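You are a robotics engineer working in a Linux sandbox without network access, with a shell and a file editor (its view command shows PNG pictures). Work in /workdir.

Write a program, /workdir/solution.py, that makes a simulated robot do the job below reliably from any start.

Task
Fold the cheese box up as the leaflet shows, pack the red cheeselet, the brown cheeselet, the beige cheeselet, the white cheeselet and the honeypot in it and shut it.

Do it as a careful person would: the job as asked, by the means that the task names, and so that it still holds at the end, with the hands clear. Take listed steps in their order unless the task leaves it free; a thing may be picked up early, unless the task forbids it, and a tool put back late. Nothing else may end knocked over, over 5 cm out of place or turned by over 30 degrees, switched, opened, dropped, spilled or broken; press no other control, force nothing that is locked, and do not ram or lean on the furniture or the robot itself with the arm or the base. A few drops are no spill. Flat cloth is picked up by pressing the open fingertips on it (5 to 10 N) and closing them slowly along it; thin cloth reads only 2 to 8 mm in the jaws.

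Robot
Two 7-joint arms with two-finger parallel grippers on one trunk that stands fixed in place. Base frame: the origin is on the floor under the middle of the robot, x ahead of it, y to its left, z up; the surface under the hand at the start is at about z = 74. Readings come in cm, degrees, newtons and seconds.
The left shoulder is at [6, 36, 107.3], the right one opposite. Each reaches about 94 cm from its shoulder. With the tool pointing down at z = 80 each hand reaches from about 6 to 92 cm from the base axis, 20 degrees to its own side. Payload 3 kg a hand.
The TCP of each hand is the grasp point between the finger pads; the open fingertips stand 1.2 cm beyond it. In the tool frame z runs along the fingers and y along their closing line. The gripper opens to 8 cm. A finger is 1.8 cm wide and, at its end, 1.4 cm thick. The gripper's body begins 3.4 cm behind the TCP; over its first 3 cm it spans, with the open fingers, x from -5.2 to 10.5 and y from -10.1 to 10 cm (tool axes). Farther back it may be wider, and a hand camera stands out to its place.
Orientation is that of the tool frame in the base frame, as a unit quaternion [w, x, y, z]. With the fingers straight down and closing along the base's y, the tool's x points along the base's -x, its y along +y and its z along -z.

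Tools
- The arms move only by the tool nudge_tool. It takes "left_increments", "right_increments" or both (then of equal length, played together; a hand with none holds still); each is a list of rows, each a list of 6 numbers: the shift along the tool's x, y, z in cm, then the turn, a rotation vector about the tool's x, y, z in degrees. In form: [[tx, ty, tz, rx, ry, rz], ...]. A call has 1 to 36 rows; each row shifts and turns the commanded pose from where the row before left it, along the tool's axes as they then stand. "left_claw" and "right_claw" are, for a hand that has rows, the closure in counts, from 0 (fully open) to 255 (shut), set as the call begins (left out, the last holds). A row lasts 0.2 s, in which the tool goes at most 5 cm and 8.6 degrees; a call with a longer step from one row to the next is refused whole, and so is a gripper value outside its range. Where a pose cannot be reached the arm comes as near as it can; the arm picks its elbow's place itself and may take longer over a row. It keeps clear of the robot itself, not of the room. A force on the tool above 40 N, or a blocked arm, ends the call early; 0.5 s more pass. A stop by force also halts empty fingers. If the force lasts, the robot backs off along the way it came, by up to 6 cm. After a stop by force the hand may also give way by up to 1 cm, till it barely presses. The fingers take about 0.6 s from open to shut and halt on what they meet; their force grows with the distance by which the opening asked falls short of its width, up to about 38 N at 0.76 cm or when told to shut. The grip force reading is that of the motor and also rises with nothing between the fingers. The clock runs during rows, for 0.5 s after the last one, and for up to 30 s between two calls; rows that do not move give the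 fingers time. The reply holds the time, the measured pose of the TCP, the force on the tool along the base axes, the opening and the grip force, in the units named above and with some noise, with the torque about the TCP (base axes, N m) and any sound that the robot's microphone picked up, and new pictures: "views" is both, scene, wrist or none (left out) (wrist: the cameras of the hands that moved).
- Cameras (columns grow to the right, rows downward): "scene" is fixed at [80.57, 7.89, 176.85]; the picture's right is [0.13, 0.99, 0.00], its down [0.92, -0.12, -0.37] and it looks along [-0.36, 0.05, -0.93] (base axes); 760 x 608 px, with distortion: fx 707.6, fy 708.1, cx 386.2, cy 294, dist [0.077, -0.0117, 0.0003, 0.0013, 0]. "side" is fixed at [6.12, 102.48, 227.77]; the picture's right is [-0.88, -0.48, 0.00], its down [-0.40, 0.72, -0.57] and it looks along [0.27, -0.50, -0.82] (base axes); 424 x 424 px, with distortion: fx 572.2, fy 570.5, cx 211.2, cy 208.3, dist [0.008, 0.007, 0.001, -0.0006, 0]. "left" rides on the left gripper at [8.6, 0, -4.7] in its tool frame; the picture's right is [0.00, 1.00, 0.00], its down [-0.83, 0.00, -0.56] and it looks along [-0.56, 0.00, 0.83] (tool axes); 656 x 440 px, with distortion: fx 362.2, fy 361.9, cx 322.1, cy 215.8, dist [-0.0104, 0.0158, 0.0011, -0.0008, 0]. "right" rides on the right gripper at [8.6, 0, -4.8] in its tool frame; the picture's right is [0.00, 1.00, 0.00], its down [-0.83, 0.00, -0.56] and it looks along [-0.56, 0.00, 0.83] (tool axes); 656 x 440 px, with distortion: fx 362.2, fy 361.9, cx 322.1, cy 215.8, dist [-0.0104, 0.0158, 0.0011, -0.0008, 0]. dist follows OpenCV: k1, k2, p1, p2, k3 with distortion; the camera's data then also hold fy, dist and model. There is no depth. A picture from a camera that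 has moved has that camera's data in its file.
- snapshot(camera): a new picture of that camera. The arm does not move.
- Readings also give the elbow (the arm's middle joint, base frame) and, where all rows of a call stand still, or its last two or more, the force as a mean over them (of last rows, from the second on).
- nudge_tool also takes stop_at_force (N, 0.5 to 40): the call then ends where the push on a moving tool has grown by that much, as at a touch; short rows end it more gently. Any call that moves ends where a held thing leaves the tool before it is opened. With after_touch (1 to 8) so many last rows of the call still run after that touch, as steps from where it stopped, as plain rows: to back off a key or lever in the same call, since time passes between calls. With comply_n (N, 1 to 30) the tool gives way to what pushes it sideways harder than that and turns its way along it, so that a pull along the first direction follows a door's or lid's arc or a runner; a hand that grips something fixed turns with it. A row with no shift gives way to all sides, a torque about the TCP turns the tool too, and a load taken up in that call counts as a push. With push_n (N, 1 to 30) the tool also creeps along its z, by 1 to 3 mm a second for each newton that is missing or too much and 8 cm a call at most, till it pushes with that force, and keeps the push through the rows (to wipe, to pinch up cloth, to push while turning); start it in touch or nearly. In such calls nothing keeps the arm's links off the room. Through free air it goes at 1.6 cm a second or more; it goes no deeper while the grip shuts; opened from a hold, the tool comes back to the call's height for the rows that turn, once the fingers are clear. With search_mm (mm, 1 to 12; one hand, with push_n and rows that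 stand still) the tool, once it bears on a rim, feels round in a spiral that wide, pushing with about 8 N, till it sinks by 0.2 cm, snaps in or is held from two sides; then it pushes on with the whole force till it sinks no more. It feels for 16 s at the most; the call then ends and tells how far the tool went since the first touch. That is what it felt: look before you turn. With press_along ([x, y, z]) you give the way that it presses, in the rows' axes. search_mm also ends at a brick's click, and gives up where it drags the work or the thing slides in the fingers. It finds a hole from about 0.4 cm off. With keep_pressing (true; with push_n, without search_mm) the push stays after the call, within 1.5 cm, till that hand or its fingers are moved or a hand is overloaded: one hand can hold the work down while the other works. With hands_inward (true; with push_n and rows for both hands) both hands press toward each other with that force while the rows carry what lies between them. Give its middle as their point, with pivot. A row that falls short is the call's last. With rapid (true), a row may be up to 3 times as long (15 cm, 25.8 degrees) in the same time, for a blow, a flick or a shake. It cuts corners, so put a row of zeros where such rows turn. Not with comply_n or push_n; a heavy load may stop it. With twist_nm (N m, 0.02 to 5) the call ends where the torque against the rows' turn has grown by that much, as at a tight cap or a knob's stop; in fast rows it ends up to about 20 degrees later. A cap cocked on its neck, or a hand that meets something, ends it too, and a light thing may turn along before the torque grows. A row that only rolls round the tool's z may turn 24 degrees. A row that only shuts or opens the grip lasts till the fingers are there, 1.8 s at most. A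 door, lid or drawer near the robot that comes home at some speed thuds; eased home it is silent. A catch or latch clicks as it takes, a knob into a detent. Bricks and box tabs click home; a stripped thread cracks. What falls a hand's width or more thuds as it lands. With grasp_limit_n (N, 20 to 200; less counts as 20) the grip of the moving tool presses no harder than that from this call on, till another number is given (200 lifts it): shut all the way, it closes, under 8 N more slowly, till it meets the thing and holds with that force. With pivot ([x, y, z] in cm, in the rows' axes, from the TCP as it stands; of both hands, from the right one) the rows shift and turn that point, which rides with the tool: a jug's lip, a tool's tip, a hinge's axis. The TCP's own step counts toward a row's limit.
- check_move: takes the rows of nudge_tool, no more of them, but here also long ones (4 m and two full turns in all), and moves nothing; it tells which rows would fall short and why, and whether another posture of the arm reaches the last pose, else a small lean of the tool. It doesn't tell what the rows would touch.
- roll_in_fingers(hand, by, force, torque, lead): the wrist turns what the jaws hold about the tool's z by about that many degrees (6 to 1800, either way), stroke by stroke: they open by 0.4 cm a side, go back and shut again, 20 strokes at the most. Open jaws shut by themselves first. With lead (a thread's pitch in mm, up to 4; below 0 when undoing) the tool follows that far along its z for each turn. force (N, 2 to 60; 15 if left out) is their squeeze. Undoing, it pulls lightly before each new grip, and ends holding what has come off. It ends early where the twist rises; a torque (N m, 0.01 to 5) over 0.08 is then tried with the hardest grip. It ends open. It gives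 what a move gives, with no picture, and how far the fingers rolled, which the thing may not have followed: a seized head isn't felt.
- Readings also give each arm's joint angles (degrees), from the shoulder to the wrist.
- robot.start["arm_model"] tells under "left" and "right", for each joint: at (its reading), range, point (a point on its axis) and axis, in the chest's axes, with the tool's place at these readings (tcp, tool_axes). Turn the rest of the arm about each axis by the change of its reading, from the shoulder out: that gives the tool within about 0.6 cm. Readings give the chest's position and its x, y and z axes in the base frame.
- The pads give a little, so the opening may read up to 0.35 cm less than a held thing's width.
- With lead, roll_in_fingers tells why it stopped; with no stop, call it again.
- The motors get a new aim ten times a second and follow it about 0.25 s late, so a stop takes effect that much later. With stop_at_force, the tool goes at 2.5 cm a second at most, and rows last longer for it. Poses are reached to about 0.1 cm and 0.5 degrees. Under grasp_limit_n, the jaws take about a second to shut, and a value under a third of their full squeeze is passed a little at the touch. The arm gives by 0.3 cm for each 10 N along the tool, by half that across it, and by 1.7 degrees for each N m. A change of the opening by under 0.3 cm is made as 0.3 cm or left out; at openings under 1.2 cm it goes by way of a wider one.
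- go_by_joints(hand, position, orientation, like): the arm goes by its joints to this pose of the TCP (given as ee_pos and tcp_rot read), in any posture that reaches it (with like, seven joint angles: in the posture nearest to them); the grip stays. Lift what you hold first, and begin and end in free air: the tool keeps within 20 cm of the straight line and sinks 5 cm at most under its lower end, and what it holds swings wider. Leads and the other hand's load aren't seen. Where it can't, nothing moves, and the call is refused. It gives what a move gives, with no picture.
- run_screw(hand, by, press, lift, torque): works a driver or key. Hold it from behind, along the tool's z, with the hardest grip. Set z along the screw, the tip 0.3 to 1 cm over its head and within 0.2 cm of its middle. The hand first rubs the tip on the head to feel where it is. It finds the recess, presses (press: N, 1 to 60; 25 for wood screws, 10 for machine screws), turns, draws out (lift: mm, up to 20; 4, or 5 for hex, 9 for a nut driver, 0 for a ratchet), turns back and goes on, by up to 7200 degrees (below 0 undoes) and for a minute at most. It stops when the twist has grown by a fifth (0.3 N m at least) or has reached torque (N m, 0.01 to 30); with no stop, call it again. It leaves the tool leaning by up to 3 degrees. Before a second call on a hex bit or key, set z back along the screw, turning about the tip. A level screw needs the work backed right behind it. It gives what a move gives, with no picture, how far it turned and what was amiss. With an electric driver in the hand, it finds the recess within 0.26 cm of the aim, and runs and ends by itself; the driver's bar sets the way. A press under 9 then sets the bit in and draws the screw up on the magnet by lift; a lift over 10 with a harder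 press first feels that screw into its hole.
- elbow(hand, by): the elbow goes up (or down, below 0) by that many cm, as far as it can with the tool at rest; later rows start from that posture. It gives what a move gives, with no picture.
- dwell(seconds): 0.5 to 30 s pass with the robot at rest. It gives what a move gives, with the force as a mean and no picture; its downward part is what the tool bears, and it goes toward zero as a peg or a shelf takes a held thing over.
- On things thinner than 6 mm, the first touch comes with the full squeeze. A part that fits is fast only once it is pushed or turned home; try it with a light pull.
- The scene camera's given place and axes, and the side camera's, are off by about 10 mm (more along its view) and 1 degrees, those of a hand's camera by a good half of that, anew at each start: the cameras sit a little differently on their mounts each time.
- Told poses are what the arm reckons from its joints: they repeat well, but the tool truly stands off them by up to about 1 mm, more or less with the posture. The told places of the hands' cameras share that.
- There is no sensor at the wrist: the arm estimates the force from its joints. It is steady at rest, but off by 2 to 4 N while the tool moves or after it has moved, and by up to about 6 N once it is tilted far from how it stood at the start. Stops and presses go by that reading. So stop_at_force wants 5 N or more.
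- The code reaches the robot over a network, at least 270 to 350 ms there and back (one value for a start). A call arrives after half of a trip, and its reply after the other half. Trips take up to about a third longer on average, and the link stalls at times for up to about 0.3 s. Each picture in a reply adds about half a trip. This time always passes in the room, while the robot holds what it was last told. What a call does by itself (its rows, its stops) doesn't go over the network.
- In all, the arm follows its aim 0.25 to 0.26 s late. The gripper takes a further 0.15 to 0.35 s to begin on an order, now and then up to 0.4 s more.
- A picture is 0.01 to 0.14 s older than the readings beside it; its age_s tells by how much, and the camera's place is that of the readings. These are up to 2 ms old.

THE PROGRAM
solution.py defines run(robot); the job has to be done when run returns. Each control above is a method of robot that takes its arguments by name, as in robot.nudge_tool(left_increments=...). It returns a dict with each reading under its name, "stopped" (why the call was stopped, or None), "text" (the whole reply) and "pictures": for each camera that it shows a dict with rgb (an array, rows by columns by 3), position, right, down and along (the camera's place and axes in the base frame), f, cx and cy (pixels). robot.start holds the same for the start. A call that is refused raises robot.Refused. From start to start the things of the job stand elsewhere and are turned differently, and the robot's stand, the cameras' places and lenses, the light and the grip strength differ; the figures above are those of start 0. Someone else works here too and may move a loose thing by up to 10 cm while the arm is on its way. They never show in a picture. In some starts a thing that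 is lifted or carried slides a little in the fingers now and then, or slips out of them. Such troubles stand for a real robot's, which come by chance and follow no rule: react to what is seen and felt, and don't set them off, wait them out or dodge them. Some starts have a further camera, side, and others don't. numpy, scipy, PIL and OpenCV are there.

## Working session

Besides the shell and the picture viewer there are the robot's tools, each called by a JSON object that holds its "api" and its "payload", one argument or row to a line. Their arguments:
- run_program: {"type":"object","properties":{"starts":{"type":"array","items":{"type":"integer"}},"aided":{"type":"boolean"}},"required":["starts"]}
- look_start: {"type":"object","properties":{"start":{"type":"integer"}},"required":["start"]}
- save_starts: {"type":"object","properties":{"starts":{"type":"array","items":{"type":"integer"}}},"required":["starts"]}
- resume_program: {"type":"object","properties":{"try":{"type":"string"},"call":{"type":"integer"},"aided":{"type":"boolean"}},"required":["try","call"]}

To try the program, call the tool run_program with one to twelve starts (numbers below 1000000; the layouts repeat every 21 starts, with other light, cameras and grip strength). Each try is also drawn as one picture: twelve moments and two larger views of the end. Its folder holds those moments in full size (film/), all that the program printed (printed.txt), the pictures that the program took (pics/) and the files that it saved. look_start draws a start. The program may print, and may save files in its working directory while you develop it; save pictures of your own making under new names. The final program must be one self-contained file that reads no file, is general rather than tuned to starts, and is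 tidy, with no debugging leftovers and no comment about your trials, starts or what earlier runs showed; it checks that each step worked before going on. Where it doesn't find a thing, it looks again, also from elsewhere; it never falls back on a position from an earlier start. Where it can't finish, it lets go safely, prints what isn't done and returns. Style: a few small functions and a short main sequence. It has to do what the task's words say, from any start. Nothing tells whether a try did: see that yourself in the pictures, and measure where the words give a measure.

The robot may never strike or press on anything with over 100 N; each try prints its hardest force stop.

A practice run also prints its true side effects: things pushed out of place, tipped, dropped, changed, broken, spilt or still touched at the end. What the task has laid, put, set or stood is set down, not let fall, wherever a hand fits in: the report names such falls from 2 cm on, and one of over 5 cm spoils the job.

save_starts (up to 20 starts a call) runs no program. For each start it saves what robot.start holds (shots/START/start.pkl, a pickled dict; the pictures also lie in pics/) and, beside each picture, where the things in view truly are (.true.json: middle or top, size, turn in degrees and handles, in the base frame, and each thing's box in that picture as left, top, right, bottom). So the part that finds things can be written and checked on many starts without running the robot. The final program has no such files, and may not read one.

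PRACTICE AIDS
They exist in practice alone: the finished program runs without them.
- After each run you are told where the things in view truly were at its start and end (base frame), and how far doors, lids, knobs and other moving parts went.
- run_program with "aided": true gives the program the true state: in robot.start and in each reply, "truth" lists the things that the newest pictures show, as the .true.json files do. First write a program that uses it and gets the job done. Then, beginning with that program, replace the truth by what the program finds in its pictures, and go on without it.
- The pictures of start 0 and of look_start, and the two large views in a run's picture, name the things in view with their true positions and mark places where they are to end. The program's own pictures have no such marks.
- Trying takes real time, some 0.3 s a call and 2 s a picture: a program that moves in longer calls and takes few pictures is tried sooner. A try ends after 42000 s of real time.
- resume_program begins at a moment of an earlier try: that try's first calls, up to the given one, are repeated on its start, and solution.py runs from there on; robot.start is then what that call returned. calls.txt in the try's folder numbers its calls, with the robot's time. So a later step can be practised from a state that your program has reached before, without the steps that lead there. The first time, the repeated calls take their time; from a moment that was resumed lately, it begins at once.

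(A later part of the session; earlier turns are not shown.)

```bash
cd /workdir && cat src/2_see.py
```

```text
# The blank: each panel's parent and its corners (u, v) while flat. The first two corners are its hinge.
CARD = 0.3
PANELS = {"base": (None, [(-8.65, -9.15), (8.65, -9.15), (8.65, 9.15), (-8.65, 9.15)])}
for _name, _parent, _start, _end, _half, _tip in (
        ("front", "base", -9.15, -14.06, 8.7, 8.7), ("top", "front", -14.06, -14.75, 8.5, 8.5),
        ("inner", "top", -14.75, -19.5, 8.35, 8.1), ("back", "base", 9.15, 14.06, 8.5, 8.5),
        ("lid", "back", 14.06, 31.37, 8.2, 8.2), ("flap", "lid", 31.37, 35.35, 7.65, 6.5)):
    PANELS[_name] = _parent, [(-_half, _start), (_half, _start), (_tip, _end), (-_tip, _end)]
for _s in (-1, 1):
    PANELS["side", _s] = "base", [(8.65 * _s, -8.8), (8.65 * _s, 8.8), (13.5 * _s, 8.8), (13.5 * _s, -8.8)]
    for _e, _end in ((-1, 14.7), (1, 14.45)):
        PANELS["ear", _s, _e] = ("side", _s), [(u * _s, v * _e) for u, v in (
            (8.85, 8.8), (13.35, 8.8), (13.35, _end - 1.8), (12.35, _end), (8.85, _end))]
    PANELS["wing", _s] = "lid", [(u * _s, v) for u, v in (
        (8.2, 30.6), (8.2, 14.7), (9.8, 15.4), (11.15, 16.9), (12.2, 19.1), (12.2, 29.1))]
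ROLLED = dict.fromkeys(["front", "top", "inner", ("side", -1), ("side", 1), ("ear", -1, -1), ("ear", 1, -1)], 89.0)
SHUT = {"back": 88.0, "lid": 92.0, "flap": 88.0}


def rim_points(corners):
    """Points along a panel's rim, each with the rim's direction there, the panel lying to its left."""
    corners = np.c_[corners, np.zeros(len(corners))]
    if np.cross(corners[1] - corners[0], corners[2] - corners[1])[2] < 0:
        corners = corners[::-1]
    points = []
    for first, last in zip(corners, np.roll(corners, -1, 0)):
        length = np.linalg.norm(last - first)
        count = max(1, int(length / 0.6))
        points += [(first + (last - first) * (i + 0.5) / count, (last - first) / length) for i in range(count)]
    return np.array(points)


RIMS = {name: rim_points(corners) for name, (_, corners) in PANELS.items()}


class Box(Frame):
    """Where the box lies and how far each panel is folded up from its parent."""

    def __init__(self, x, y, yaw, hand=1, angle=None):
        super().__init__(x, y, yaw, hand)
        self.angle = angle or dict.fromkeys(PANELS, 0.0)
        self.placed = {"base": (self.axes, self.point(CARD / 2 * UP))}
        for name, (parent, corners) in list(PANELS.items())[1:]:
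            first, second, third = np.c_[corners[:3], np.zeros(3)]
            axis = (second - first) / np.linalg.norm(second - first)
            spin = turn(axis, self.angle[name] * np.sign(np.cross(axis, third - first)[2]))
            axes, origin = self.placed[parent]
            self.placed[name] = axes @ spin, origin + axes @ (first - spin @ first)

    def changed(self, by=(0, 0, 0), angle=()):
        return Box(self.x + by[0], self.y + by[1], self.yaw + by[2], self.hand, {**self.angle, **dict(angle)})

    def loose(self):
        """The hinges that can still give, and whose angles show in the outline."""
        return branch(["back"]) + ([] if self.angle["front"] > 80 else ["front", ("side", -1), ("side", 1)])

    def slope(self):
        return self.angle["back"] + self.angle["lid"]

    def on(self, name, flat):
        """Where points of the flat blank are now."""
        axes, origin = self.placed[name]
        return origin + np.asarray(flat, float) @ axes.T

    def corners(self, name):
        flat = np.array(PANELS[name][1])
        return self.on(name, np.vstack([np.c_[flat, np.full(len(flat), z)] for z in (-CARD / 2, CARD / 2)]))

    def rims(self):
        """All rim points, and at each the rim's direction, the way out of the panel and the panel's normal."""
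        parts = []
        for name, rim in RIMS.items():
            axes = self.placed[name][0]
            parts.append([self.on(name, rim[:, 0]), rim[:, 1] @ axes.T, np.cross(rim[:, 1], UP) @ axes.T,
                          np.tile(axes[:, 2], (len(rim), 1))])
        return np.concatenate(parts, axis=1)

    def hides(self, points, eye):
        """Which of these points lie behind a panel, seen from the eye."""
        hidden = np.zeros(len(points), bool)
        for name, (axes, origin) in self.placed.items():
            ends, start = (points - origin) @ axes, (eye - origin) @ axes
            crossing = ends + (start - ends) * ends[:, 2:] / (ends[:, 2:] - start[2] + 1e-9)
            out = np.cross(RIMS[name][:, 1], UP)
            inside = (crossing @ out.T < np.sum(out * RIMS[name][:, 0], 1)).all(1)
            hidden |= inside & (ends[:, 2] * np.sign(start[2]) < -0.05)
        return hidden


def branch(hinges):
    """These panels and all that hang on them, parents first."""
    names = []
    for name, (parent, _) in PANELS.items():
        if name in hinges or parent in names:
            names.append(name)
    return names


def sample(image, pixels):
    """The image's values at these pixels (rows of points); NaN outside it."""
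    return cv2.remap(image, np.float32(pixels), None, cv2.INTER_LINEAR, borderValue=(np.nan,) * 4)


class View:
    """A picture from a hand's camera, with its colours taken relative to the table's."""

    def __init__(self, hand, picture, tool, gap):
        self.hand, self.picture = hand, picture
        self.shape = picture["rgb"].shape[:2]
        rgb = cv2.GaussianBlur(np.float32(picture["rgb"]), (0, 0), 0.8) + 3
        rgb[self.fingers(tool, gap)] = np.nan
        colour = np.log(rgb / rgb[..., 1:2])
        colour[..., 1] = np.log(rgb[..., 1])
        table = (colour[..., 0] < -0.07) & (colour[..., 2] > colour[..., 0] + 0.08)
        usual = np.median(colour[table], axis=0)
        self.colour = colour - usual
        self.warmth = (rgb[..., 0] - np.exp(usual[0] - usual[2]) * rgb[..., 2]) / np.exp(usual[1])
        self.card = np.nan_to_num(np.clip(6 * self.colour[..., 0] - 1.3, -1, 1))

    def fingers(self, tool, gap):
        mask = np.zeros(self.shape, np.uint8)
        for side in (-1, 1):
            corners = [(x, side * (gap / 2 + y), z) for z, thick in ((1.6, 2.0), (-2.6, 3.4))
                       for x in (-1.6, 1.6) for y in (-0.5, thick)]
            pixels = self.project(tool[0] + np.array(corners) @ tool[1].T)
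            cv2.fillConvexPoly(mask, cv2.convexHull(np.int32(pixels)), 1)
        return mask > 0

    def camera(self, mount=None):
        mount = self.hand.mount if mount is None else mount
        axes = np.column_stack([self.picture[key] for key in ("right", "down", "along")])
        return self.picture["position"] + axes @ mount[:3], axes @ turn(mount[3:], 1)

    def project(self, points, mount=None):
        position, axes = self.camera(mount)
        x, y, z = np.moveaxis((points - position) @ axes, -1, 0)
        x, y = (np.clip(value / np.maximum(z, 0.1), -2, 2) for value in (x, y))
        lens = self.picture
        k1, k2, p1, p2, k3 = lens.get("dist", [0] * 5)
        r = np.minimum(x * x + y * y, 1.5)
        gain = 1 + r * (k1 + r * (k2 + r * k3))
        return np.stack([lens["cx"] + lens["f"] * (x * gain + 2 * p1 * x * y + p2 * (r + 2 * x * x)),
                         lens["cy"] + lens.get("fy", lens["f"]) * (y * gain + 2 * p2 * x * y + p1 * (r + 2 * y * y))], -1)

    def mask(self, box):
        mask = np.zeros(self.shape, np.uint8)
        for name in PANELS:
            cv2.fillConvexPoly(mask, cv2.convexHull(np.int32(16 * self.project(box.corners(name)))), 1, shift=4)
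        return np.float32(mask)

    def rims(self, rims, mount=None):
        """The rim points in the picture, at the card's outer face, and the way out of their panel."""
        point, along, out, normal = rims
        pixel, ahead, outside, face = self.project(
            np.array([point, point + 0.1 * along, point + 0.1 * out, point + CARD / 2 * normal]), mount)
        across = (ahead - pixel)[:, ::-1] * [1, -1]
        across /= np.linalg.norm(across, axis=1, keepdims=True) + 1e-9
        across *= np.sign(np.sum(across * (outside - pixel), 1, keepdims=True))
        return pixel + across * np.abs(np.sum(across * (face - pixel), 1, keepdims=True)), across

    def agreement(self, box):
        """How well the box's silhouette covers the card in the picture, and its rims lie on steps in brightness."""
        rims = box.rims()
        pixel, across = self.rims(rims[:, ~box.hides(rims[0], self.camera()[0])])
        inside, outside = sample(self.colour[..., 1], pixel + np.multiply.outer([-2, 2], across))
        return np.sum(self.mask(box) * self.card) / 40 + np.nansum(np.minimum(np.abs(inside - outside) / 0.3, 1) - 0.4)

    def outline(self, box, reach):
        """Follows the box's outline against the table: which rim points show there, and where."""
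        pixel, across = self.rims(box.rims())
        ray = lambda steps: pixel[:, None] + across[:, None] * np.asarray(steps)[:, None]
        free = (sample(self.mask(box), ray([2, 3.5, 5])) < 0.1).all(1)
        steps = np.arange(-reach - 2, reach + 2.1, 0.5)
        warmth = sample(self.warmth, ray(steps))
        fall = np.nan_to_num(warmth[:, :-6] - warmth[:, 6:]) * (warmth[:, 6:] < 0.5 * warmth[:, :-6])
        best = np.argmax(fall[:, 1:-1], 1) + 1
        before, peak, after = (fall[np.arange(len(fall)), best + i] for i in (-1, 0, 1))
        found = free & (peak > 0.12) & (peak >= before) & (peak >= after) & np.isfinite(warmth).all(1)
        offset = steps[best + 3] + 0.25 * (after - before) / np.maximum(2 * peak - before - after, 1e-6)
        return found, (pixel + across * offset[:, None])[found], across[found], free & np.isfinite(warmth).all(1)


def fit(box, views, hinges=(), calibrate=False, reaches=(10, 5, 2.5)):
    """Moves the box, these hinges and, if asked, the cameras on their mounts till the outline fits."""
    hands = list(dict.fromkeys(view.hand for view in views)) if calibrate else []
    for reach in reaches:
        seen = [view.outline(box, reach) for view in views]

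        def moved(values):
            return box.changed(values[:3], {name: box.angle[name] + by for name, by in zip(hinges, values[3:])})

        def errors(values):
            rims, mounts = moved(values).rims(), dict(zip(hands, values[3 + len(hinges):].reshape(-1, 6)))
            misses = [np.sum((view.rims(rims[:, found], mounts.get(view.hand))[0] - pixel) * across, 1)
                      for view, (found, pixel, across, _) in zip(views, seen)]
            return np.concatenate([*misses, values[:3] * 0.1, values[3:3 + len(hinges)] * 0.2, values[3 + len(hinges):]])

        start = np.concatenate([np.zeros(3 + len(hinges)), *[hand.mount for hand in hands]])
        values = least_squares(errors, start, loss="soft_l1", f_scale=reach / 5, max_nfev=8).x
        for hand, mount in zip(hands, values[3 + len(hinges):].reshape(-1, 6)):
            hand.mount = mount
        good = np.sum(np.abs(errors(values)[:-len(values)]) < 1.5) / max(1, sum(part[3].sum() for part in seen))
        box = moved(values)
    return box, good


def grid(height, low=(12, -90), high=(120, 90), step=0.5):
    x, y = np.meshgrid(np.arange(low[0], high[0], step), np.arange(low[1], high[1], step), indexing="ij")
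    return np.dstack([x, y, np.full_like(x, TABLE + height)])


def locate(box, views, turns):
    """Searches the whole table for the box's silhouette, turned by one of these angles."""
    cells, best = grid(CARD), (-np.inf, box)
    cards = [np.pad(np.nan_to_num(sample(view.card, view.project(cells))), 100) for view in views]
    for turned in (box.changed((0, 0, angle)) for angle in turns):
        scores = 0
        for view, card in zip(views, cards):
            shape, eye = np.zeros((201, 201), np.uint8), view.camera()[0]
            for name in PANELS:
                rays = turned.corners(name) - eye
                shadow = eye + rays * (TABLE + CARD - eye[2]) / rays[:, 2:] - box.origin
                cv2.fillConvexPoly(shape, cv2.convexHull(np.int32(np.round(shadow[:, 1::-1] * 2 + 100))), 1)
            pattern = 4.0 * shape - 3 * cv2.dilate(shape, np.ones((7, 7))) - 0.7 * cv2.erode(shape, np.ones((9, 9)))
            scores += cv2.matchTemplate(card, np.float32(pattern), cv2.TM_CCORR)
        _, score, _, (j, i) = cv2.minMaxLoc(scores)
        if score > best[0]:
            best = score, Box(*cells[i, j, :2], turned.yaw, box.hand, box.angle)
    return best[1]


def agreement(box, views):
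    return sum(view.agreement(box) for view in views)


def swing(box, views, name):
    """Tries this hinge at all angles, and keeps the one that agrees best with the pictures."""
    start = box.angle[name]
    score = lambda angle: agreement(box.changed(angle={name: angle}), views) - 0.05 * abs(angle - start)
    rough = max([start, *range(-24, 125, 4)], key=score)
    return box.changed(angle={name: max(rough + np.arange(-2, 2.1), key=score)})


def follow(box, views, hinges):
    """Finds the box again after a step that was to bring these hinges to these angles."""
    turns = range(-8, 9, 2) if hinges else range(-45, 46, 3)
    guesses = [locate(locate(guess, views, turns), views, [0]) for guess in (box, box.changed(angle=hinges))]
    box = max((fit(guess, views, guess.loose(), reaches=(8, 4))[0] for guess in guesses), key=lambda guess: agreement(guess, views))
    for name in branch(hinges):
        box = swing(box, views, name)
    return fit(box, views, box.loose(), reaches=(4, 2.5))


# Each item's radius and height, and the colours of two rings round its label, taken relative to the label's.
ITEMS = {"red cheeselet": (2.6, 2.3, (0.52, -0.77, -0.12), (0.46, -0.95, -0.1)),
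         "brown cheeselet": (2.6, 2.3, (0.23, -0.5, -0.27), (0.2, -0.73, -0.24)),
         "beige cheeselet": (2.6, 2.3, (0.06, -0.13, -0.15), (0.01, -0.44, -0.12)),
         "white cheeselet": (2.6, 2.3, (-0.01, -0.03, 0), (-0.07, -0.34, 0)),
         "honeypot": (2.15, 3.0, (0.07, -0.28, -0.32), (-0.06, -0.82, -0.12))}
POT = "honeypot"
WHITE = (0.28, 0.58, -0.07)


def likeness(colour, usual, leeway=1.0):
    return np.nan_to_num(np.exp(-np.sum(((colour - usual) / (leeway * np.array([0.14, 0.45, 0.13]))) ** 2, -1)))


def item_scores(view, name, low, high, step):
    """How well this item's white label and the rings round it fit at each cell of a grid."""
    radius, height, border, flank = ITEMS[name]
    cells = grid(height, low, high, step)
    colour, foot = (sample(view.colour, view.project(cells - drop * UP)) for drop in (0, height))
    distance = step * np.hypot(*(np.indices((2 * int(4 / step) + 1,) * 2) - int(4 / step)))

    def mean(image, inner, outer):
        ring = np.float32(np.clip(np.minimum(distance - inner, outer - distance) / step + 0.5, 0, 1))
        return cv2.filter2D(np.nan_to_num(np.float32(image)), -1, ring / ring.sum())

    white, label = likeness(colour, WHITE), mean(colour, -1, 1.4)
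    beyond = np.where(np.isnan(colour[..., 0]), 0.35, np.minimum(white, likeness(np.where(np.isnan(foot), colour, foot), WHITE)))
    alone = mean(white, -1, 1.4) - 3 * mean(beyond, radius + 0.3, radius + 1.3)
    return (alone * mean(colour[..., 0] > 0.12, 1.6, 2) ** 2 * likeness(mean(colour, 1.6, 2.1) - label, border, [1.4, 0.8, 1.5])
            * likeness(mean(colour, 2.2, 2.5) - label, flank, [1.3, 0.7, 1.2]))


def find_items(views, last, middle=(66, 0), reach=(54, 90), step=0.3):
    """Where the items show in a part of the table, each near its last place if it has one. The best match chooses first."""
    low, high = np.subtract(middle, reach), np.add(middle, reach)
    cells, found = grid(0, low, high, step)[..., :2], {}
    scores = {name: np.max([item_scores(view, name, low, high, step) for view in views], 0).clip(0) for name in ITEMS}
    scores["white cheeselet"] **= 2     # it has to match well, since a corner of paper resembles it
    for name, place in last.items():
        scores[name][np.linalg.norm(cells - place, axis=-1) > 13] = 0
    while scores:
        name = max(scores, key=lambda name: scores[name].max())
        score = scores.pop(name)
        if score.max() > 0.25:
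            found[name] = cells.reshape(-1, 2)[score.argmax()]
            for rest in scores.values():
                rest[np.linalg.norm(cells - found[name], axis=-1) < 4] = 0
    return found


def find_lying(views, items, middle=(66, 0), reach=(54, 90)):
    """Where the honeypot lies on its side and which way its gold lid points, if it shows so."""
    radius, cells, best = ITEMS[POT][0], grid(3, np.subtract(middle, reach), np.add(middle, reach), 0.3), (0.3, None)
    free = np.all([np.linalg.norm(cells[..., :2] - items[name], axis=-1) > 4 for name in items if name != POT], 0)
    for view in views:
        red, _, blue = np.moveaxis(np.nan_to_num(view.colour), -1, 0)
        vivid, tint = np.clip((red - blue - 0.4) / 0.3, 0, 1), (red + blue - 0.04) / 0.2
        amber, gold = vivid * np.clip(tint, 0, 1), vivid * np.clip(-tint, 0, 1)
        near = [cv2.blur(np.nan_to_num(sample(image, view.project(cells))), (11, 11)) for image in (amber, gold)]
        rough = cells.reshape(-1, 3)[np.argmax(near[0] * near[1] * free)]
        places, sight = grid(radius, rough[:2] - 2.4, rough[:2] + 2.5, 0.2).reshape(-1, 1, 3), view.camera()[0] - rough
        for lid in (turn(UP, angle) @ U for angle in range(0, 360, 4)):
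            ring = np.array([turn(lid, angle) @ UP for angle in range(-120, 121, 10)])
            ring = radius * ring[ring @ sight > 0.1 * np.linalg.norm(sight)]
            body, band = (np.mean([np.nan_to_num(sample(image, view.project(places + ring + step * lid))) for step in steps], (0, 2))
                          for image, steps in ((amber, (-1.3, -0.8, -0.2, 0.4)), (gold, (1.0, 1.3))))
            if np.max(body * band) > best[0]:
                best = np.max(body * band), (places[np.argmax(body * band), 0, :2], lid)
    return best[1]


def label_shows(views, place, height):
    """Whether the white label of an item shows at this place."""
    cells = grid(height, place - 1.2, place + 1.25, 0.1)
    return np.mean([likeness(sample(view.colour, view.project(cells)), WHITE, [1, 1.5, 1]) for view in views]) > 0.45


def centred(view, name, place):
    """The middle of an item's outline against the table."""
    radius, height = ITEMS[name][:2]
    for _ in range(3):
        cells = grid(0.6 * height, place - 4, place + 4.05, 0.1)
        inside = np.linalg.norm(cells[..., :2] - place, axis=-1) < radius + 0.8
        place = cells[inside & (sample(view.colour, view.project(cells))[..., 0] > 0.12)][:, :2].mean(0)
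    return place


class Table:
    """A map of the table: its near edge, its bare part, and how far each cell is from what stands at its back."""

    def __init__(self, views, blank, items):
        cells = grid(0, step=1)
        self.cells = cells[..., :2]
        bare = np.any([likeness(sample(view.colour, view.project(cells)), 0, [0.8, 1.5, 0.6]) > 0.3 for view in views], 0)
        bare = cv2.morphologyEx(np.uint8(bare), cv2.MORPH_OPEN, np.ones((3, 3))) > 0
        x, middle = cells[..., 0], np.abs(cells[0, :, 1]) < 30
        self.edge = np.percentile(x[np.argmax(bare, 0), 0][middle], 30)
        u, v, _ = np.moveaxis(blank.local(cells), -1, 0)
        bare |= (np.abs(u) < 15) & (v > -21) & (v < 37) & (x > self.edge)
        for place in items.values():
            bare |= np.linalg.norm(self.cells - place, axis=-1) < 6
        bare = cv2.morphologyEx(np.uint8(bare), cv2.MORPH_CLOSE, np.ones((5, 5)))
        self.far = x[(bare == 0) & middle & (x > self.edge + 25)].min(initial=x.max())
        self.margin = cv2.distanceTransform(bare, cv2.DIST_L2, 5)
        self.room = cv2.distanceTransform(bare | (x < self.far - 3), cv2.DIST_L2, 5)

    def room_at(self, points):
        i, j = np.clip(np.round(points[:, :2] - self.cells[0, 0]), 0, np.array(self.room.shape) - 1).astype(int).T
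        return self.room[i, j]


VIEWPOINTS = (40, 30, 46), (52, 22, 42), (32, 42, 46)


class Bench:
    """Both hands, and what their cameras last saw."""

    def __init__(self, robot):
        self.robot = robot
        self.hands = left, right = Hand(robot, "left"), Hand(robot, "right")
        left.other, right.other = right, left
        self.box = self.table = self.goal = self.front = self.rear = self.views = None
        self.items, self.last_push = {}, np.zeros(2)

    def view(self, hand):
        return View(hand, self.robot.snapshot(camera=hand.name)["pictures"][hand.name], hand.pose, hand.gap)

    def views_from(self, x, y, height):
        """Pictures of the table from high above, and then from the usual viewpoints."""
        for hand in sorted(self.hands, key=lambda hand: hand.side * hand.pose[0][1]):
            hand.reach(ROOM.tool([x, y * hand.side, height], -U), 36, gap=8)
        views = [self.view(hand) for hand in self.hands]
        self.go_home()
        return views + [self.view(hand) for hand in self.hands]

    def go_home(self):
        for hand in sorted(self.hands, key=lambda hand: hand.pressing):
            hand.go_home()
        for hand in self.hands:
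            hand.spread()

    def let_go(self):
        for hand in sorted(self.hands, key=lambda hand: hand.pressing):
            hand.let_go()

    def survey(self):
        """Finds the flat blank and the items, and learns from the blank how the cameras sit."""
        views = []
        for viewpoint in VIEWPOINTS:
            views += self.views_from(*viewpoint)
            blank = locate(Box(52, 0, 0), views, range(-180, 180, 3))
            self.box, good = fit(blank, views, calibrate=True, reaches=(14, 7, 3.5, 2.5))
            self.items = find_items(views, {})
            if good > 0.7 and len(self.items) == len(ITEMS):
                self.table = Table(views, self.box, self.items)
                return
        raise Failed("the box and the five items were not all found")

    def note(self, found):
        self.items.update({name: place for name, place in found.items() if self.table.room_at(place[None])[0] > 2})

    def search(self, name):
        """Looks all over the table for an item that is not near its last place."""
        others = {other: place for other, place in self.items.items() if other != name}
        self.go_home()
        for viewpoint in VIEWPOINTS:
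            views = self.views_from(*viewpoint)
            found = find_items(views, others)
            lying = name == POT and name not in found and find_lying(views, others)
            if lying:
                found[name] = lying[0]
            if name in found:
                return self.note(found)

    def look(self, hinges):
        """Finds the box and the items again. If the box does not fit, all its hinges are measured, also from above."""
        self.views = [self.view(hand) for hand in self.hands]
        box, good = follow(self.box, self.views, hinges)
        if good < 0.6:
            box, good = follow(self.box, self.views_from(*VIEWPOINTS[0]), {name: box.angle[name] for name in box.loose()})
        if good < 0.45:
            raise Failed("the box was not found again")
        self.box = box
        self.note(find_items(self.views, self.items))
```

```bash
cd /workdir && cat src/3_carry.py && cat dev/aid.py && cat dev/q dev/l dev/tt dev/z
```

```text
GRASP = 1.0         # height of the fingertips above an item's foot
LIFT = 7.0          # how far it is lifted to clear the walls
SLOTS = dict(zip(ITEMS, [(3.9, -3.9), (-3.9, -3.9), (3.9, 3.9), (-3.9, 3.9), (0, 0)]))
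MIDDLE = np.array([0, 7.0, 0])      # the flat blank's centre of friction, and its friction's mean radius
GYRATION = 17.5
CORNERS = np.vstack([rim[::4, 0] for rim in RIMS.values()])
# Where a fingertip can push the flat blank, each with the way out of its rim there.
PUSHES = [(np.array([u * s, v, 0]), out * [s, 1, 1]) for s in (-1, 1) for u, v, out in (
    (8.2, -17.8, U), (13.35, -11, U), (13.5, -5, U), (13.5, 0, U), (13.5, 4, U), (13.5, 7, U), (13.35, 11, U),
    (12.2, 21, U), (12.2, 27.5, U), (7, 33.7, U), (0.5, -19.5, -V), (5, -19.7, -V), (0.5, 35.35, V), (4.5, 35.35, V))]
BODY = np.array([(x, y, z) for x, y in ((-3, 10), (3, 10), (-3, -10), (3, -10), (3, 5), (3, -5), (10.5, 2), (10.5, -2), (-5, 0))
                 for z in (-3.4, -8)])


def item_pose(place, height, camera, lean):
    """Leaning raises the camera's side of the hand."""
    return ROOM.tool([*place, height], camera, sin(lean) * camera - cos(lean) * UP)


def nearest_hand(bench, place):
    return min(bench.hands, key=lambda hand: np.linalg.norm(place - hand.shoulder))


def lean_for(hand, place):
    """How far the hand has to lean forward to reach this place."""
    return np.interp(np.linalg.norm(place - hand.shoulder), [76, 80.5, 83.5, 86, 88.4], [0, 10, 20, 28, 38])


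def approach(bench, hand, place, lean, angles=(90, 60, 120, 30, 150, 0, 180)):
    """The camera's direction for a hand at this place, such that the gripper keeps off what stands about."""
    if lean > 6:
        angles = hand.bearing(place - hand.shoulder) + np.array([0, -12, 12, -24, 24])

    def room(angle):
        position, axes = item_pose(place, GRASP, hand.heading(angle), lean)
        return min(bench.table.room_at(position + BODY @ axes.T).min(), 3.5)

    return hand.heading(max(angles, key=room))


def hover(bench, hand, place, camera, lean):
    hand.reach(item_pose(place, 12, camera, lean), 22, gap=8)
    return bench.view(hand)


def grasp(hand, name, pose, width):
    hand.move((pose[0] + 3.5 * UP, pose[1]))
    if hand.feel(-3.5 * UP, force=8, step=0.5):
        raise Failed(f"the fingers did not get down beside the {name}")
    hand.grip(0, grasp_limit_n=20)
    if abs(hand.gap - width) > 0.7:
        raise Failed(f"the fingers missed the {name}")


def pick_up(bench, hand, name, lean):
    """Takes the item, after a look at it from just above."""
    last = bench.items[name]
    camera = approach(bench, hand, last, lean)
    view = hover(bench, hand, last, camera, lean)
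    found = find_items([view], bench.items, last, 16, 0.2)
    bench.note(found)
    lying = name == POT and name not in found and find_lying([view], bench.items, last, 14)
    if lying:
        stand_up(bench, hand, *lying)
        raise Failed(f"the {name} had to be stood up first")
    if name not in found:
        bench.search(name)
    if name not in found or np.linalg.norm(found[name] - last) > 3:
        raise Failed(f"the {name} is no longer where it was")
    grasp(hand, name, item_pose(centred(view, name, found[name]), GRASP, camera, lean), 2 * ITEMS[name][0])


def carry(bench, hand, name, lift, way, pose):
    """Lifts the held item, takes it through the poses of the way, and lets go of it once it stands at the last pose."""
    width = hand.gap
    try:
        hand.shift(lift * UP, step=1.5)
        hand.move(*way, (pose[0] + lift * UP, pose[1]), step=1.8)
        hand.move((pose[0] + 1.5 * UP, pose[1]), step=1, stop_at_force=10)
        hand.feel(-1.6 * UP)
    finally:
        bench.items[name] = hand.tip()[:2]
    if abs(hand.gap - width) > 0.5:
        raise Failed(f"the {name} slipped out")
    hand.grip(width + 0.85, grasp_limit_n=200)
    hand.shift(3 * UP, step=1)


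def in_the_way(bench, places, path=(), margin=0):
    """Which of these places the blank passes on this path or its way in, or the fingers that fold it."""
    points = np.c_[places, np.zeros(len(places))]
    u, v, _ = bench.goal.local(points).T
    found = (np.abs(u) < 21.5 + margin) & (v > -31 - margin) & (v < 43 + margin)
    for pose in (bench.box, *path):
        u, v, _ = pose.local(points).T
        found |= np.hypot(np.maximum(np.abs(u) - 10, 0), np.maximum(np.abs(v - 7.9) - 24, 0)) < 9.5 + margin
    return found


def free_spot(bench, hand, name, nearest, farthest, path=()):
    """The free spot next to the item that lies within these distances from the hand's shoulder."""
    table = bench.table
    spots = table.cells[(table.margin > 6) & (table.room > 12)]
    distance = np.linalg.norm(spots - hand.shoulder, axis=1)
    spots = spots[(distance > nearest) & (distance < farthest) & ~in_the_way(bench, spots, path, 2)]
    for other in bench.items.keys() - {name}:
        spots = spots[np.linalg.norm(spots - bench.items[other], axis=1) > 9.5]
    if not len(spots):
        raise Failed(f"there is no free spot for the {name}")
    return spots[np.argmin(np.linalg.norm(spots - bench.items[name], axis=1))]


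def set_aside(bench, name, path=()):
    """Moves the item to a free spot that an upright hand reaches well."""
    hand = nearest_hand(bench, bench.items[name])
    lean = lean_for(hand, bench.items[name])
    spot = free_spot(bench, hand, name, 38 + 0.8 * lean, 74, path)
    pick_up(bench, hand, name, lean)
    carry(bench, hand, name, 4, [], item_pose(spot, GRASP, approach(bench, hand, spot, lean), lean))


def stand_up(bench, hand, place, lid):
    """Takes the fallen honeypot by its ends and lays it in the open; then takes it round its body and turns it upright."""
    (radius, height), bench.items[POT] = ITEMS[POT][:2], place
    spot = free_spot(bench, hand, POT, 52, 71)
    across = (hand.bearing(np.cross(UP, lid)) - 45) % 180 + 45
    camera = approach(bench, hand, place, 0, [across, across - 180] if across > 130 else [across])
    lean = lean_for(hand, place) * np.sign(camera[0])
    hand.reach(item_pose(place, 12, camera, lean), 12)
    grasp(hand, POT, item_pose(place, 1.4, camera, lean), height)
    wanted = hand.heading(hand.bearing(spot - hand.shoulder) - 60)
    way = [item_pose(spot, 1.4 + LIFT, direction, 0) for direction in (camera, hand.heading(90))]
    carry(bench, hand, POT, LIFT, way, item_pose(spot, 1.4, np.cross(UP, wanted) * (camera @ np.cross(UP, lid)), 0))
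    lying = find_lying([hover(bench, hand, spot, wanted, 0)], bench.items, spot, 8)
    if not lying or lying[1] @ wanted < 0.7:
        raise Failed(f"the {POT} did not stay as it was laid")
    place, lid = lying
    grasp(hand, POT, item_pose(place, 0.95, lid, -17), 2 * radius)
    carry(bench, hand, POT, 4, [], item_pose(spot, 1.5, lid, 46))


def packed(bench, name):
    return label_shows(bench.views, bench.box.point([*SLOTS[name], 0])[:2], CARD + ITEMS[name][1])


def pack(bench, name):
    """Carries the item low, round the raised lid, and sets it down in its slot."""
    box, place = bench.box, bench.items[name]
    hand = nearest_hand(bench, place)
    if np.linalg.norm(place - hand.shoulder) > 76:
        return set_aside(bench, name)
    slot, outward = np.array([*SLOTS[name], 0]), hand.side * box.hand
    camera = outward * np.sign(slot[1]) * slot / np.linalg.norm(slot) if slot.any() else outward * V
    lean = 4 if camera @ slot >= 0 else 0
    at = lambda u, v, camera, height=GRASP + LIFT: box.tool([u, v, height], camera, sin(lean) * camera - cos(lean) * UP)
    pick_up(bench, hand, name, lean)
    u, v, _ = box.local(hand.tip())
    side, near, way = -1 if u < -10 else 1, np.clip(u, -21, 21), []
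    if v > 3:
        way = [(at(near, v, V)[0], hand.aim[1]), at(near, v, outward * V), at(near, v, side * U),
               at(15 * side, v, side * U), at(15 * side, 3, side * U)]
    carry(bench, hand, name, LIFT, way, at(*slot[:2], camera, GRASP + CARD))
    hand.rise(24)


def choose_place(bench):
    """The blank is folded lying across the robot, with its lid to the side that takes less turning."""
    side = 1 if cos(bench.box.yaw) > 0 else -1
    edge, far = bench.table.edge, bench.table.far
    x = max(min(np.clip(edge + 20, 52, 55), far - 24), edge + 17)
    bench.goal = Box(x, -4 * side, 90 - 90 * side, side)
    bench.box = Box(bench.box.x, bench.box.y, bench.box.yaw, side)
    bench.rear, bench.front = bench.hands[::side]
    for hand in bench.hands:
        hand.set_home(x)


def misplacement(frame, goal):
    return np.sqrt(np.mean(np.sum((frame.point(CORNERS) - goal.point(CORNERS)) ** 2, 1)))


def pushed(box, point, out):
    """The poses that a flat blank goes through when a fingertip pushes it at this point."""
    spin = np.degrees(box.hand * np.cross(point - MIDDLE, -out)[2] / GYRATION ** 2)
    path, middle = [box], box.point(MIDDLE)
    for step in (0.25,) * 8 + (0.5,) * 30:
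        yaw = path[-1].yaw + spin * step
        turned = Frame(0, 0, yaw, box.hand)
        middle = middle - step * turned.axes @ out
        path.append(Frame(*(middle - turned.point(MIDDLE))[:2], yaw, box.hand))
    return path


def plan_push(bench):
    """The push that brings the blank nearest to its place and keeps blank and hand clear of other things."""
    box, table, best = bench.box, bench.table, (0.1, None)
    least = min(2.5, table.room_at(box.point(CORNERS)).min())
    nearest = min(table.edge + 16, box.point(MIDDLE)[0] - 0.5)
    for (point, out), hand in product(PUSHES, bench.hands):
        start = box.point(point + 2.5 * out)[:2]
        camera = approach(bench, hand, start, 0)
        worth = (1 if start[0] > table.edge else 0.6) * (0.3 if np.linalg.norm(start - bench.last_push) < 1 else 1)
        path = pushed(box, point, out)
        for i, pose in enumerate(path):
            tip = pose.point(point + 1.4 * out)[:2] if i else start
            position, axes = item_pose(tip, 0, camera, 0)
            if (not 32 < np.linalg.norm(tip - hand.shoulder) < 77 or tip[1] * hand.side < -12
                    or table.room_at(position + BODY @ axes.T).min() < 0.5 or abs(pose.yaw - box.yaw) > 40
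                    or table.room_at(pose.point(CORNERS)).min() < least or pose.point(MIDDLE)[0] < nearest):
                break
            gain = worth * (misplacement(box, bench.goal) - misplacement(pose, bench.goal)) + 0.001 * tip[1] * hand.side
            if i and gain > best[0]:
                best = gain, (hand, camera, point, out, path[:i + 1])
    if not best[1]:
        raise Failed("the blank cannot be pushed to its place")
    return best[1]


def push_blank(bench, hand, camera, point, out, path):
    def at(pose, height, away=0.0):
        way = pose.axes @ out
        finger = 0.9 * abs(way @ camera) + FINGER * abs(np.cross(way, camera)[2])
        return item_pose(pose.point(point + (finger + away) * out)[:2], height, camera, 0)

    bench.last_push = bench.box.point(point + 2.5 * out)[:2]
    hand.reach(at(path[0], 1.0, 0.8), gap=0)
    height = hand.tip()[2] - TABLE + 0.11 if hand.touch_table() else 0.18
    hand.move(at(path[0], height, 0.8), *[at(pose, height) for pose in path], step=0.6, stop_at_force=15)
    hand.move(at(path[-1], height + 0.3, 0.8))


# ---- development wrapper (not part of the final program) ----
import pickle, re, time as _time
np.set_printoptions(precision=2, suppress=True, linewidth=200)
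LOG = open('log.txt', 'w', buffering=1)
def log(*a): LOG.write(' '.join(map(str, a)) + '\n')
FR = [ROOM]
LAST = [None]
SHOTS = []
def odd(r): return [l for l in r['text'].split('\n') if not l.startswith(('time','left_','right_','chest','stops so far','left joints','right joints','stopped','STOP','taken','truth','picture')) and l.strip() and 'pics/' not in l and not (r['stopped'] and r['stopped'][:30] in l)] or ''
_play = Hand.play
def play(self, rows, gap=None, **o):
    aim = self.aim
    ok = _play(self, rows, gap, **o)
    fr = FR[0]; ax = fr.axes
    log('#%d t%.0f' % (self.robot.n, self.reply['time']), self.name[0].upper(), len(rows), 'tip', fr.local(self.tip()), 'err', (self.pose[0]-aim[0])@ax, 'r%.1f' % np.degrees(Rotation.from_matrix(self.pose[1].T@aim[1]).magnitude()), 'F', (self.force@ax).round(1), 'g%.2f/%.0f' % (self.gap, self.reply[self.name+'_grasp_force']), 'q', np.array(self.reply[self.name+'_joint angles']).round().astype(int), 'oF', (np.array(self.reply[self.other.name+'_ft_force'])@ax).round(1), ('STOP '+self.reply['stopped'][:110] if self.reply['stopped'] else ''), odd(self.reply))
    return ok
Hand.play = play
_BOXES = [(-3,3,-10.1,10.1,-10.5,-3.4),(-5.2,10.5,-2.6,2.6,-9,-3.4),(-5.5,5.5,-5.5,5.5,-25,-10.5)]
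_P = np.array([[x,y,z] for c in _BOXES for x in np.linspace(c[0],c[1],5) for y in np.linspace(c[2],c[3],7) for z in np.linspace(c[4],c[5],4)])
def _clearance(a, b):
    best = 99
    for (p1,r1),(p2,r2) in ((a,b),(b,a)):
        Q = (_P@r1.T+p1-p2)@r2
        for c in _BOXES:
            lo, hi = np.array(c[0::2]), np.array(c[1::2])
            best = min(best, np.linalg.norm(np.maximum(0, np.maximum(lo-Q, Q-hi)), axis=1).min())
    return best
_rows = Hand.rows
def rows(self, poses, step):
    other = self.other.pose; prev = self.aim; m = 99
    for q in poses:
        if min(np.linalg.norm(q[0]-other[0]), np.linalg.norm(prev[0]-other[0])) < 35:
            n = int(np.linalg.norm(q[0]-prev[0])/2.5)+1
            m = min([m]+[_clearance((prev[0]+(q[0]-prev[0])*(i+1)/n, q[1]), other) for i in range(n)])
        prev = q
    if m < 1.5: log('RES CLEARANCE %.1f' % m, self.name, FR[0].local(poses[-1][0]))
    return _rows(self, poses, step)
Hand.rows = rows
TRUTH = {}
class Counted:
    def __init__(self, r, n=0): self.r, self.n, self.start, self.Refused, self.tag = r, n, r.start, r.Refused, ''
    def __getattr__(self, k):
        f = getattr(self.r, k)
        def g(*a, **o):
            self.n += 1
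            r = f(*a, **o)
            if k == 'snapshot':
                for t in r.get('truth', []): TRUTH[t['name']] = t
                SHOTS.append(dict(n=self.n, tag=self.tag, camera=o['camera'], truth=r.get('truth'), reply={k: v for k, v in r.items() if k not in ('pictures', 'truth')}))
                pickle.dump(SHOTS, open('shots.pkl', 'wb'))
            if k != 'nudge_tool' and k != 'check_move' and (odd(r) or r['stopped']): log('#%d' % self.n, k, r['stopped'], str(odd(r))[:200])
            return r
        return g
_view = Bench.view
def view(self, hand):
    v = _view(self, hand); SHOTS[-1].update(tool=hand.pose, gap=hand.gap, mount=hand.mount.copy()); pickle.dump(SHOTS, open('shots.pkl', 'wb')); return v
Bench.view = view
def errors(bench):
    b, t = bench.box, TRUTH.get('cheese box')
    if t: log('RES box', np.array([b.x, b.y, b.yaw]), 'err', np.array([b.x-t['centre'][0], b.y-t['centre'][1], (b.yaw-t['yaw']+180) % 360-180]), ' '.join('%s%s' % (n[:3], (p-TRUTH[n]['centre'][:2]).round(1)) for n, p in bench.items.items() if n in TRUTH))
def tname(key, hand):
    if isinstance(key, str): return 'cheese box ' + dict(front='front wall', top='wall top', inner='inner wall', back='back wall', lid='lid', flap='lid flap')[key]
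    lr = 'right' if key[1] * hand > 0 else 'left'
    return 'cheese box %s %s' % (lr, dict(side='side', wing='lid wing', ear=('back' if key[-1] > 0 else 'front') + ' ear')[key[0]])
def short(k): return k[:2].upper() if isinstance(k, str) else k[0][0] + ''.join('+' if x > 0 else '-' for x in k[1:])
def true_box(hand, old):
    t = TRUTH['cheese box']
    return Box(*t['centre'][:2], t['yaw'], hand, {k: TRUTH[tname(k, hand)]['now'] if k != 'base' and tname(k, hand) in TRUTH else old.angle[k] for k in PANELS})
STATES = {}
USE_TRUTH = [True]
_look = Bench.look
_follow = follow
def follow(*a):
    r = _follow(*a)
    if r[1] < 0.8: log('RES quality %.2f' % r[1])
    return r
def look(self, hinges=()):
    self.robot.tag = (self.robot.n, dict(hinges))
    before = (self.box.x, self.box.y, self.box.yaw, self.box.hand, self.box.angle)
    for n in [n for n in TRUTH if n.startswith('cheese box ')]: del TRUTH[n]
    if USE_TRUTH[0]:
        views = self.views = [self.view(h) for h in self.hands]
        t = true_box(self.box.hand, self.box)
        self.box, good = fit(t, views, reaches=(4, 2.5))
        if misplacement(self.box, t) > 0.4: log('RES fit off', misplacement(self.box, t)); self.box = t
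        self.items.update({n: np.array(TRUTH[n]['centre'][:2]) for n in ITEMS if n in TRUTH})
    else:
        _look(self, hinges)
    b = self.box
    if 'cheese box' in TRUTH:
        t = true_box(b.hand, b)
        log('RES look #%d t%.0f' % (self.robot.n, max(h.reply['time'] for h in self.hands)), np.array([b.x, b.y, b.yaw]).round(1), 'err', np.array([b.x-t.x, b.y-t.y, (b.yaw-t.yaw+180) % 360-180]).round(1), 'tilt%s' % TRUTH['cheese box']['tilt'] if TRUTH['cheese box']['tilt'] else '',
            ' '.join('%s%s%.0f%s' % (short(k), '=' if k != 'base' and tname(k, b.hand) in TRUTH else '~', t.angle[k], '(%+.0f)' % (b.angle[k]-t.angle[k]) if abs(b.angle[k]-t.angle[k]) > 2 else '') for k in PANELS if abs(t.angle[k]-before[4][k]) > 2 or abs(b.angle[k]-t.angle[k]) > 4 or k in hinges),
            ' '.join('%s%s' % (n[:3], (p-TRUTH[n]['centre'][:2]).round(1)) for n, p in self.items.items() if n in TRUTH and np.linalg.norm(p-TRUTH[n]['centre'][:2]) > 1))
    else:
        log('RES look #%d t%.0f' % (self.robot.n, max(h.reply['time'] for h in self.hands)), np.array([b.x, b.y, b.yaw]).round(1), ' '.join('%s=%.0f' % (short(k), b.angle[k]) for k in PANELS if abs(b.angle[k]-before[4][k]) > 2 or k in hinges))
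    FR[0] = b
    for s in SHOTS[-2:]: s['before'] = before
    pickle.dump(SHOTS, open('shots.pkl', 'wb'))
    STATES[self.robot.n] = dict(box=(b.x, b.y, b.yaw, b.hand, b.angle), goal=(self.goal.x, self.goal.y, self.goal.yaw, self.goal.hand), items=dict(self.items), mounts=[h.mount for h in self.hands])
    STATES['table'] = self.table.__dict__
    pickle.dump(STATES, open('states.pkl', 'wb'))
Bench.look = look
_print = print
def print(*a): _print(*a); log('RES PRINT', *a)
EXPECT = dict(start_side=lambda s: {('side', s): 19.5}, raise_side=lambda s, g, w: {('side', s): 86 if w else 62, ('ear', s, 1): -13 if w else 0}, turn_ear=lambda s, e, g=140, *a: {('ear', s, e): 75 if g == 140 else 97},
              start_front=lambda: {'front': 26}, roll_front=lambda: {'front': 90, 'top': 87, 'inner': 92, ('side', 1): 89, ('side', -1): 89, ('ear', 1, -1): 90, ('ear', -1, -1): 90},
              start_wing=lambda s: {('wing', s): 22}, raise_wing=lambda s, g, w: {('wing', s): 88 if w else 62}, pinch_ear=lambda s: {('ear', s, 1): 47}, raise_back=lambda: {'back': 34}, bend_flap=lambda: {'flap': 51},
              shut_lid=lambda: dict(back=88, lid=87, flap=90), press_lid=lambda: dict(back=90, lid=90))
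def _named(f):
    def g(*a, **o):
        log('RES >', f.__name__, *[x for x in a[1:] if isinstance(x, (int, str))]); f(*a, **o)
        if USE_TRUTH[0] and f.__name__ in EXPECT: a[0].box = a[0].box.changed(angle=EXPECT[f.__name__](*a[1:]))
    g.__name__ = f.__name__
    return g
for _n in 'stand_up pinch_ear set_aside push_blank start_side raise_side turn_ear start_front roll_front start_wing raise_wing raise_back bend_flap pack shut_lid press_lid'.split(): globals()[_n] = _named(globals()[_n])
_run = run
RESUME = None
def run(robot):
    robot = Counted(robot, RESUME['n'] if RESUME else 0); robot.tag = 'survey'
    if RESUME:
        def survey(self):
            self.box, self.goal, self.items = Box(*RESUME['box']), Box(*RESUME['goal']), RESUME['items']
            for h, m in zip(self.hands, RESUME['mounts']): h.mount = m
            self.table = Table.__new__(Table); self.table.__dict__ = RESUME['table']
            self.rear, self.front = self.hands[::self.box.hand]; FR[0] = self.box
            for h in self.hands: h.set_home(self.goal.x)
            self.views = [self.view(h) for h in self.hands]
        Bench.survey = survey
        if max(RESUME['box'][4].values()) > 10: globals()['lay_out'] = lambda bench: None
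        if RESUME['box'][4]['inner'] > 60 and RESUME['box'][4]['ear', 1, 1] > 80: globals()['fold_tray'] = lambda bench: None
        if RESUME['box'][4]['lid'] > 20: globals()['fold_lid'] = globals()['fill'] = lambda bench: None
    try: _run(robot)
    except Exception:
        import traceback
        for l in traceback.format_exc().split('\n')[-12:]:
            if l.strip(' ~^'): log('RES CRASH', l[:160])
    log('RES END call', robot.n)
def TR(bench, hand, tag, keys=None):
    r = bench.robot.r.snapshot(camera=hand.name); bench.robot.n += 1
    T = {t['name']: t for t in r['truth']}; b = T.get('cheese box', {})
    SHOTS.append(dict(n=bench.robot.n, tag='TR', camera=hand.name, truth=r['truth']))
    log('RES T', tag, 'tip', FR[0].local(hand.tip()), 'F', (hand.force @ FR[0].axes).round(0), 'box', FR[0].local(b['centre']).round(1) if b else '', ' '.join('%s=%.0f' % (short(k), T[tname(k, bench.box.hand)]['now']) for k in PANELS if k != 'base' and tname(k, bench.box.hand) in T and abs(T[tname(k, bench.box.hand)]['now']) > 1.5))
def TL(bench, tag, cam=None):
    r = bench.robot.r.snapshot(camera=cam or bench.front.name); bench.robot.n += 1
    T = {t['name'][11:]: t for t in r['truth']}; b = T.get('', {})
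    SHOTS.append(dict(n=bench.robot.n, tag='TR', camera=cam or bench.front.name, truth=r['truth'])); pickle.dump(SHOTS, open('shots.pkl', 'wb'))
    g = lambda k: '%s%.0f' % (k[:2] + k.split()[-1][:2], T[k]['now']) if k in T else ''
    fr = Frame(*b['centre'][:2], b['yaw'], bench.box.hand) if b else FR[0]
    wall = 'flapmid%s' % fr.local(T['lid flap']['centre'])[1:].round(1) if 'lid flap' in T else ''
    log('RES T', bench.robot.n, tag, 'box', FR[0].local(b['centre'])[:2].round(1) if b else '', b.get('tilt') or '', wall, *[g(k) for k in ('back wall', 'lid', 'lid flap')],
        'rF', (bench.rear.force @ fr.axes).round(0), 'fF', (bench.front.force @ fr.axes).round(0))
#!/bin/bash
# dev/q run [width]: compact result: only troubles and hinge results
for d in /workdir/runs/$1*; do echo "== $(basename $d)"; grep -E "^RES|limit|out of reach" $d/log.txt | grep -v CLEARANCE | sed -E 's/^RES //; s/  +/ /g; s/\[ /[/g; s/ q \[[^]]*\]//; s/ err \[[^]]*\]//; s/ t[0-9]+ / /; s/ cheeselet//g; s/STOP stopped in row ([0-9]+) \((.)[^:]*: the force on the tool pas.*/LIMIT \2/; s/ oF \[[^]]*\]//; s/ r[0-9.]+ F/ F/' | tr '\n' '@' | sed -E 's/@look//g; s/@> /; /g' | tr '@' '\n' | cut -c1-${2:-3000}; done
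#!/bin/bash
# dev/l run first last [width]: the moves between two calls
awk -v a=$2 -v b=$3 '/^#/{n=substr($1,2)+0; if(n>=a&&n<=b)print}' /workdir/runs/$1*/log.txt | sed -E 's/  +/ /g; s/\[ /[/g; s/ \]/]/g; s/ q \[[^]]*\]//; s/STOP stopped in row ([0-9]+)[^:]*: the force on the tool changed.*/TOUCH\1/; s/STOP stopped in row ([0-9]+)[^:]*: the force on the tool pas.*/LIMIT\1/; s/ tip//' | cut -c1-${4:-130}
#!/bin/bash
for d in /workdir/runs/$1*; do grep -E "^RES (T|CRASH|PRINT)|heard|its limit" $d/log.txt | sed -E 's/  +/ /g; s/\[ /[/g; s/ \]/]/g; s/^RES T //; s/ tip//; s/ q \[[^]]*\]//; s/ oF \[[^]]*\]//; s/ err \[[^]]*\]//; s/\.\]/]/g; s/\. / /g' | cut -c1-${2:-140}; done
#!/bin/bash
# dev/z run [n] [width]: last n log lines, compact
for d in /workdir/runs/$1*; do tail -${2:-30} $d/log.txt | sed -E 's/  +/ /g; s/\[ /[/g; s/ \]/]/g; s/ q \[[^]]*\]//; s/ oF \[[^]]*\]//; s/ err \[[^]]*\]//; s/ r[0-9.]+ F/ F/; s/STOP stopped in row ([0-9]+)[^:]*: the force on the tool changed[^[]*/TOUCH\1/; s/ tip//; s/^RES //' | cut -c1-${3:-150}; done
```

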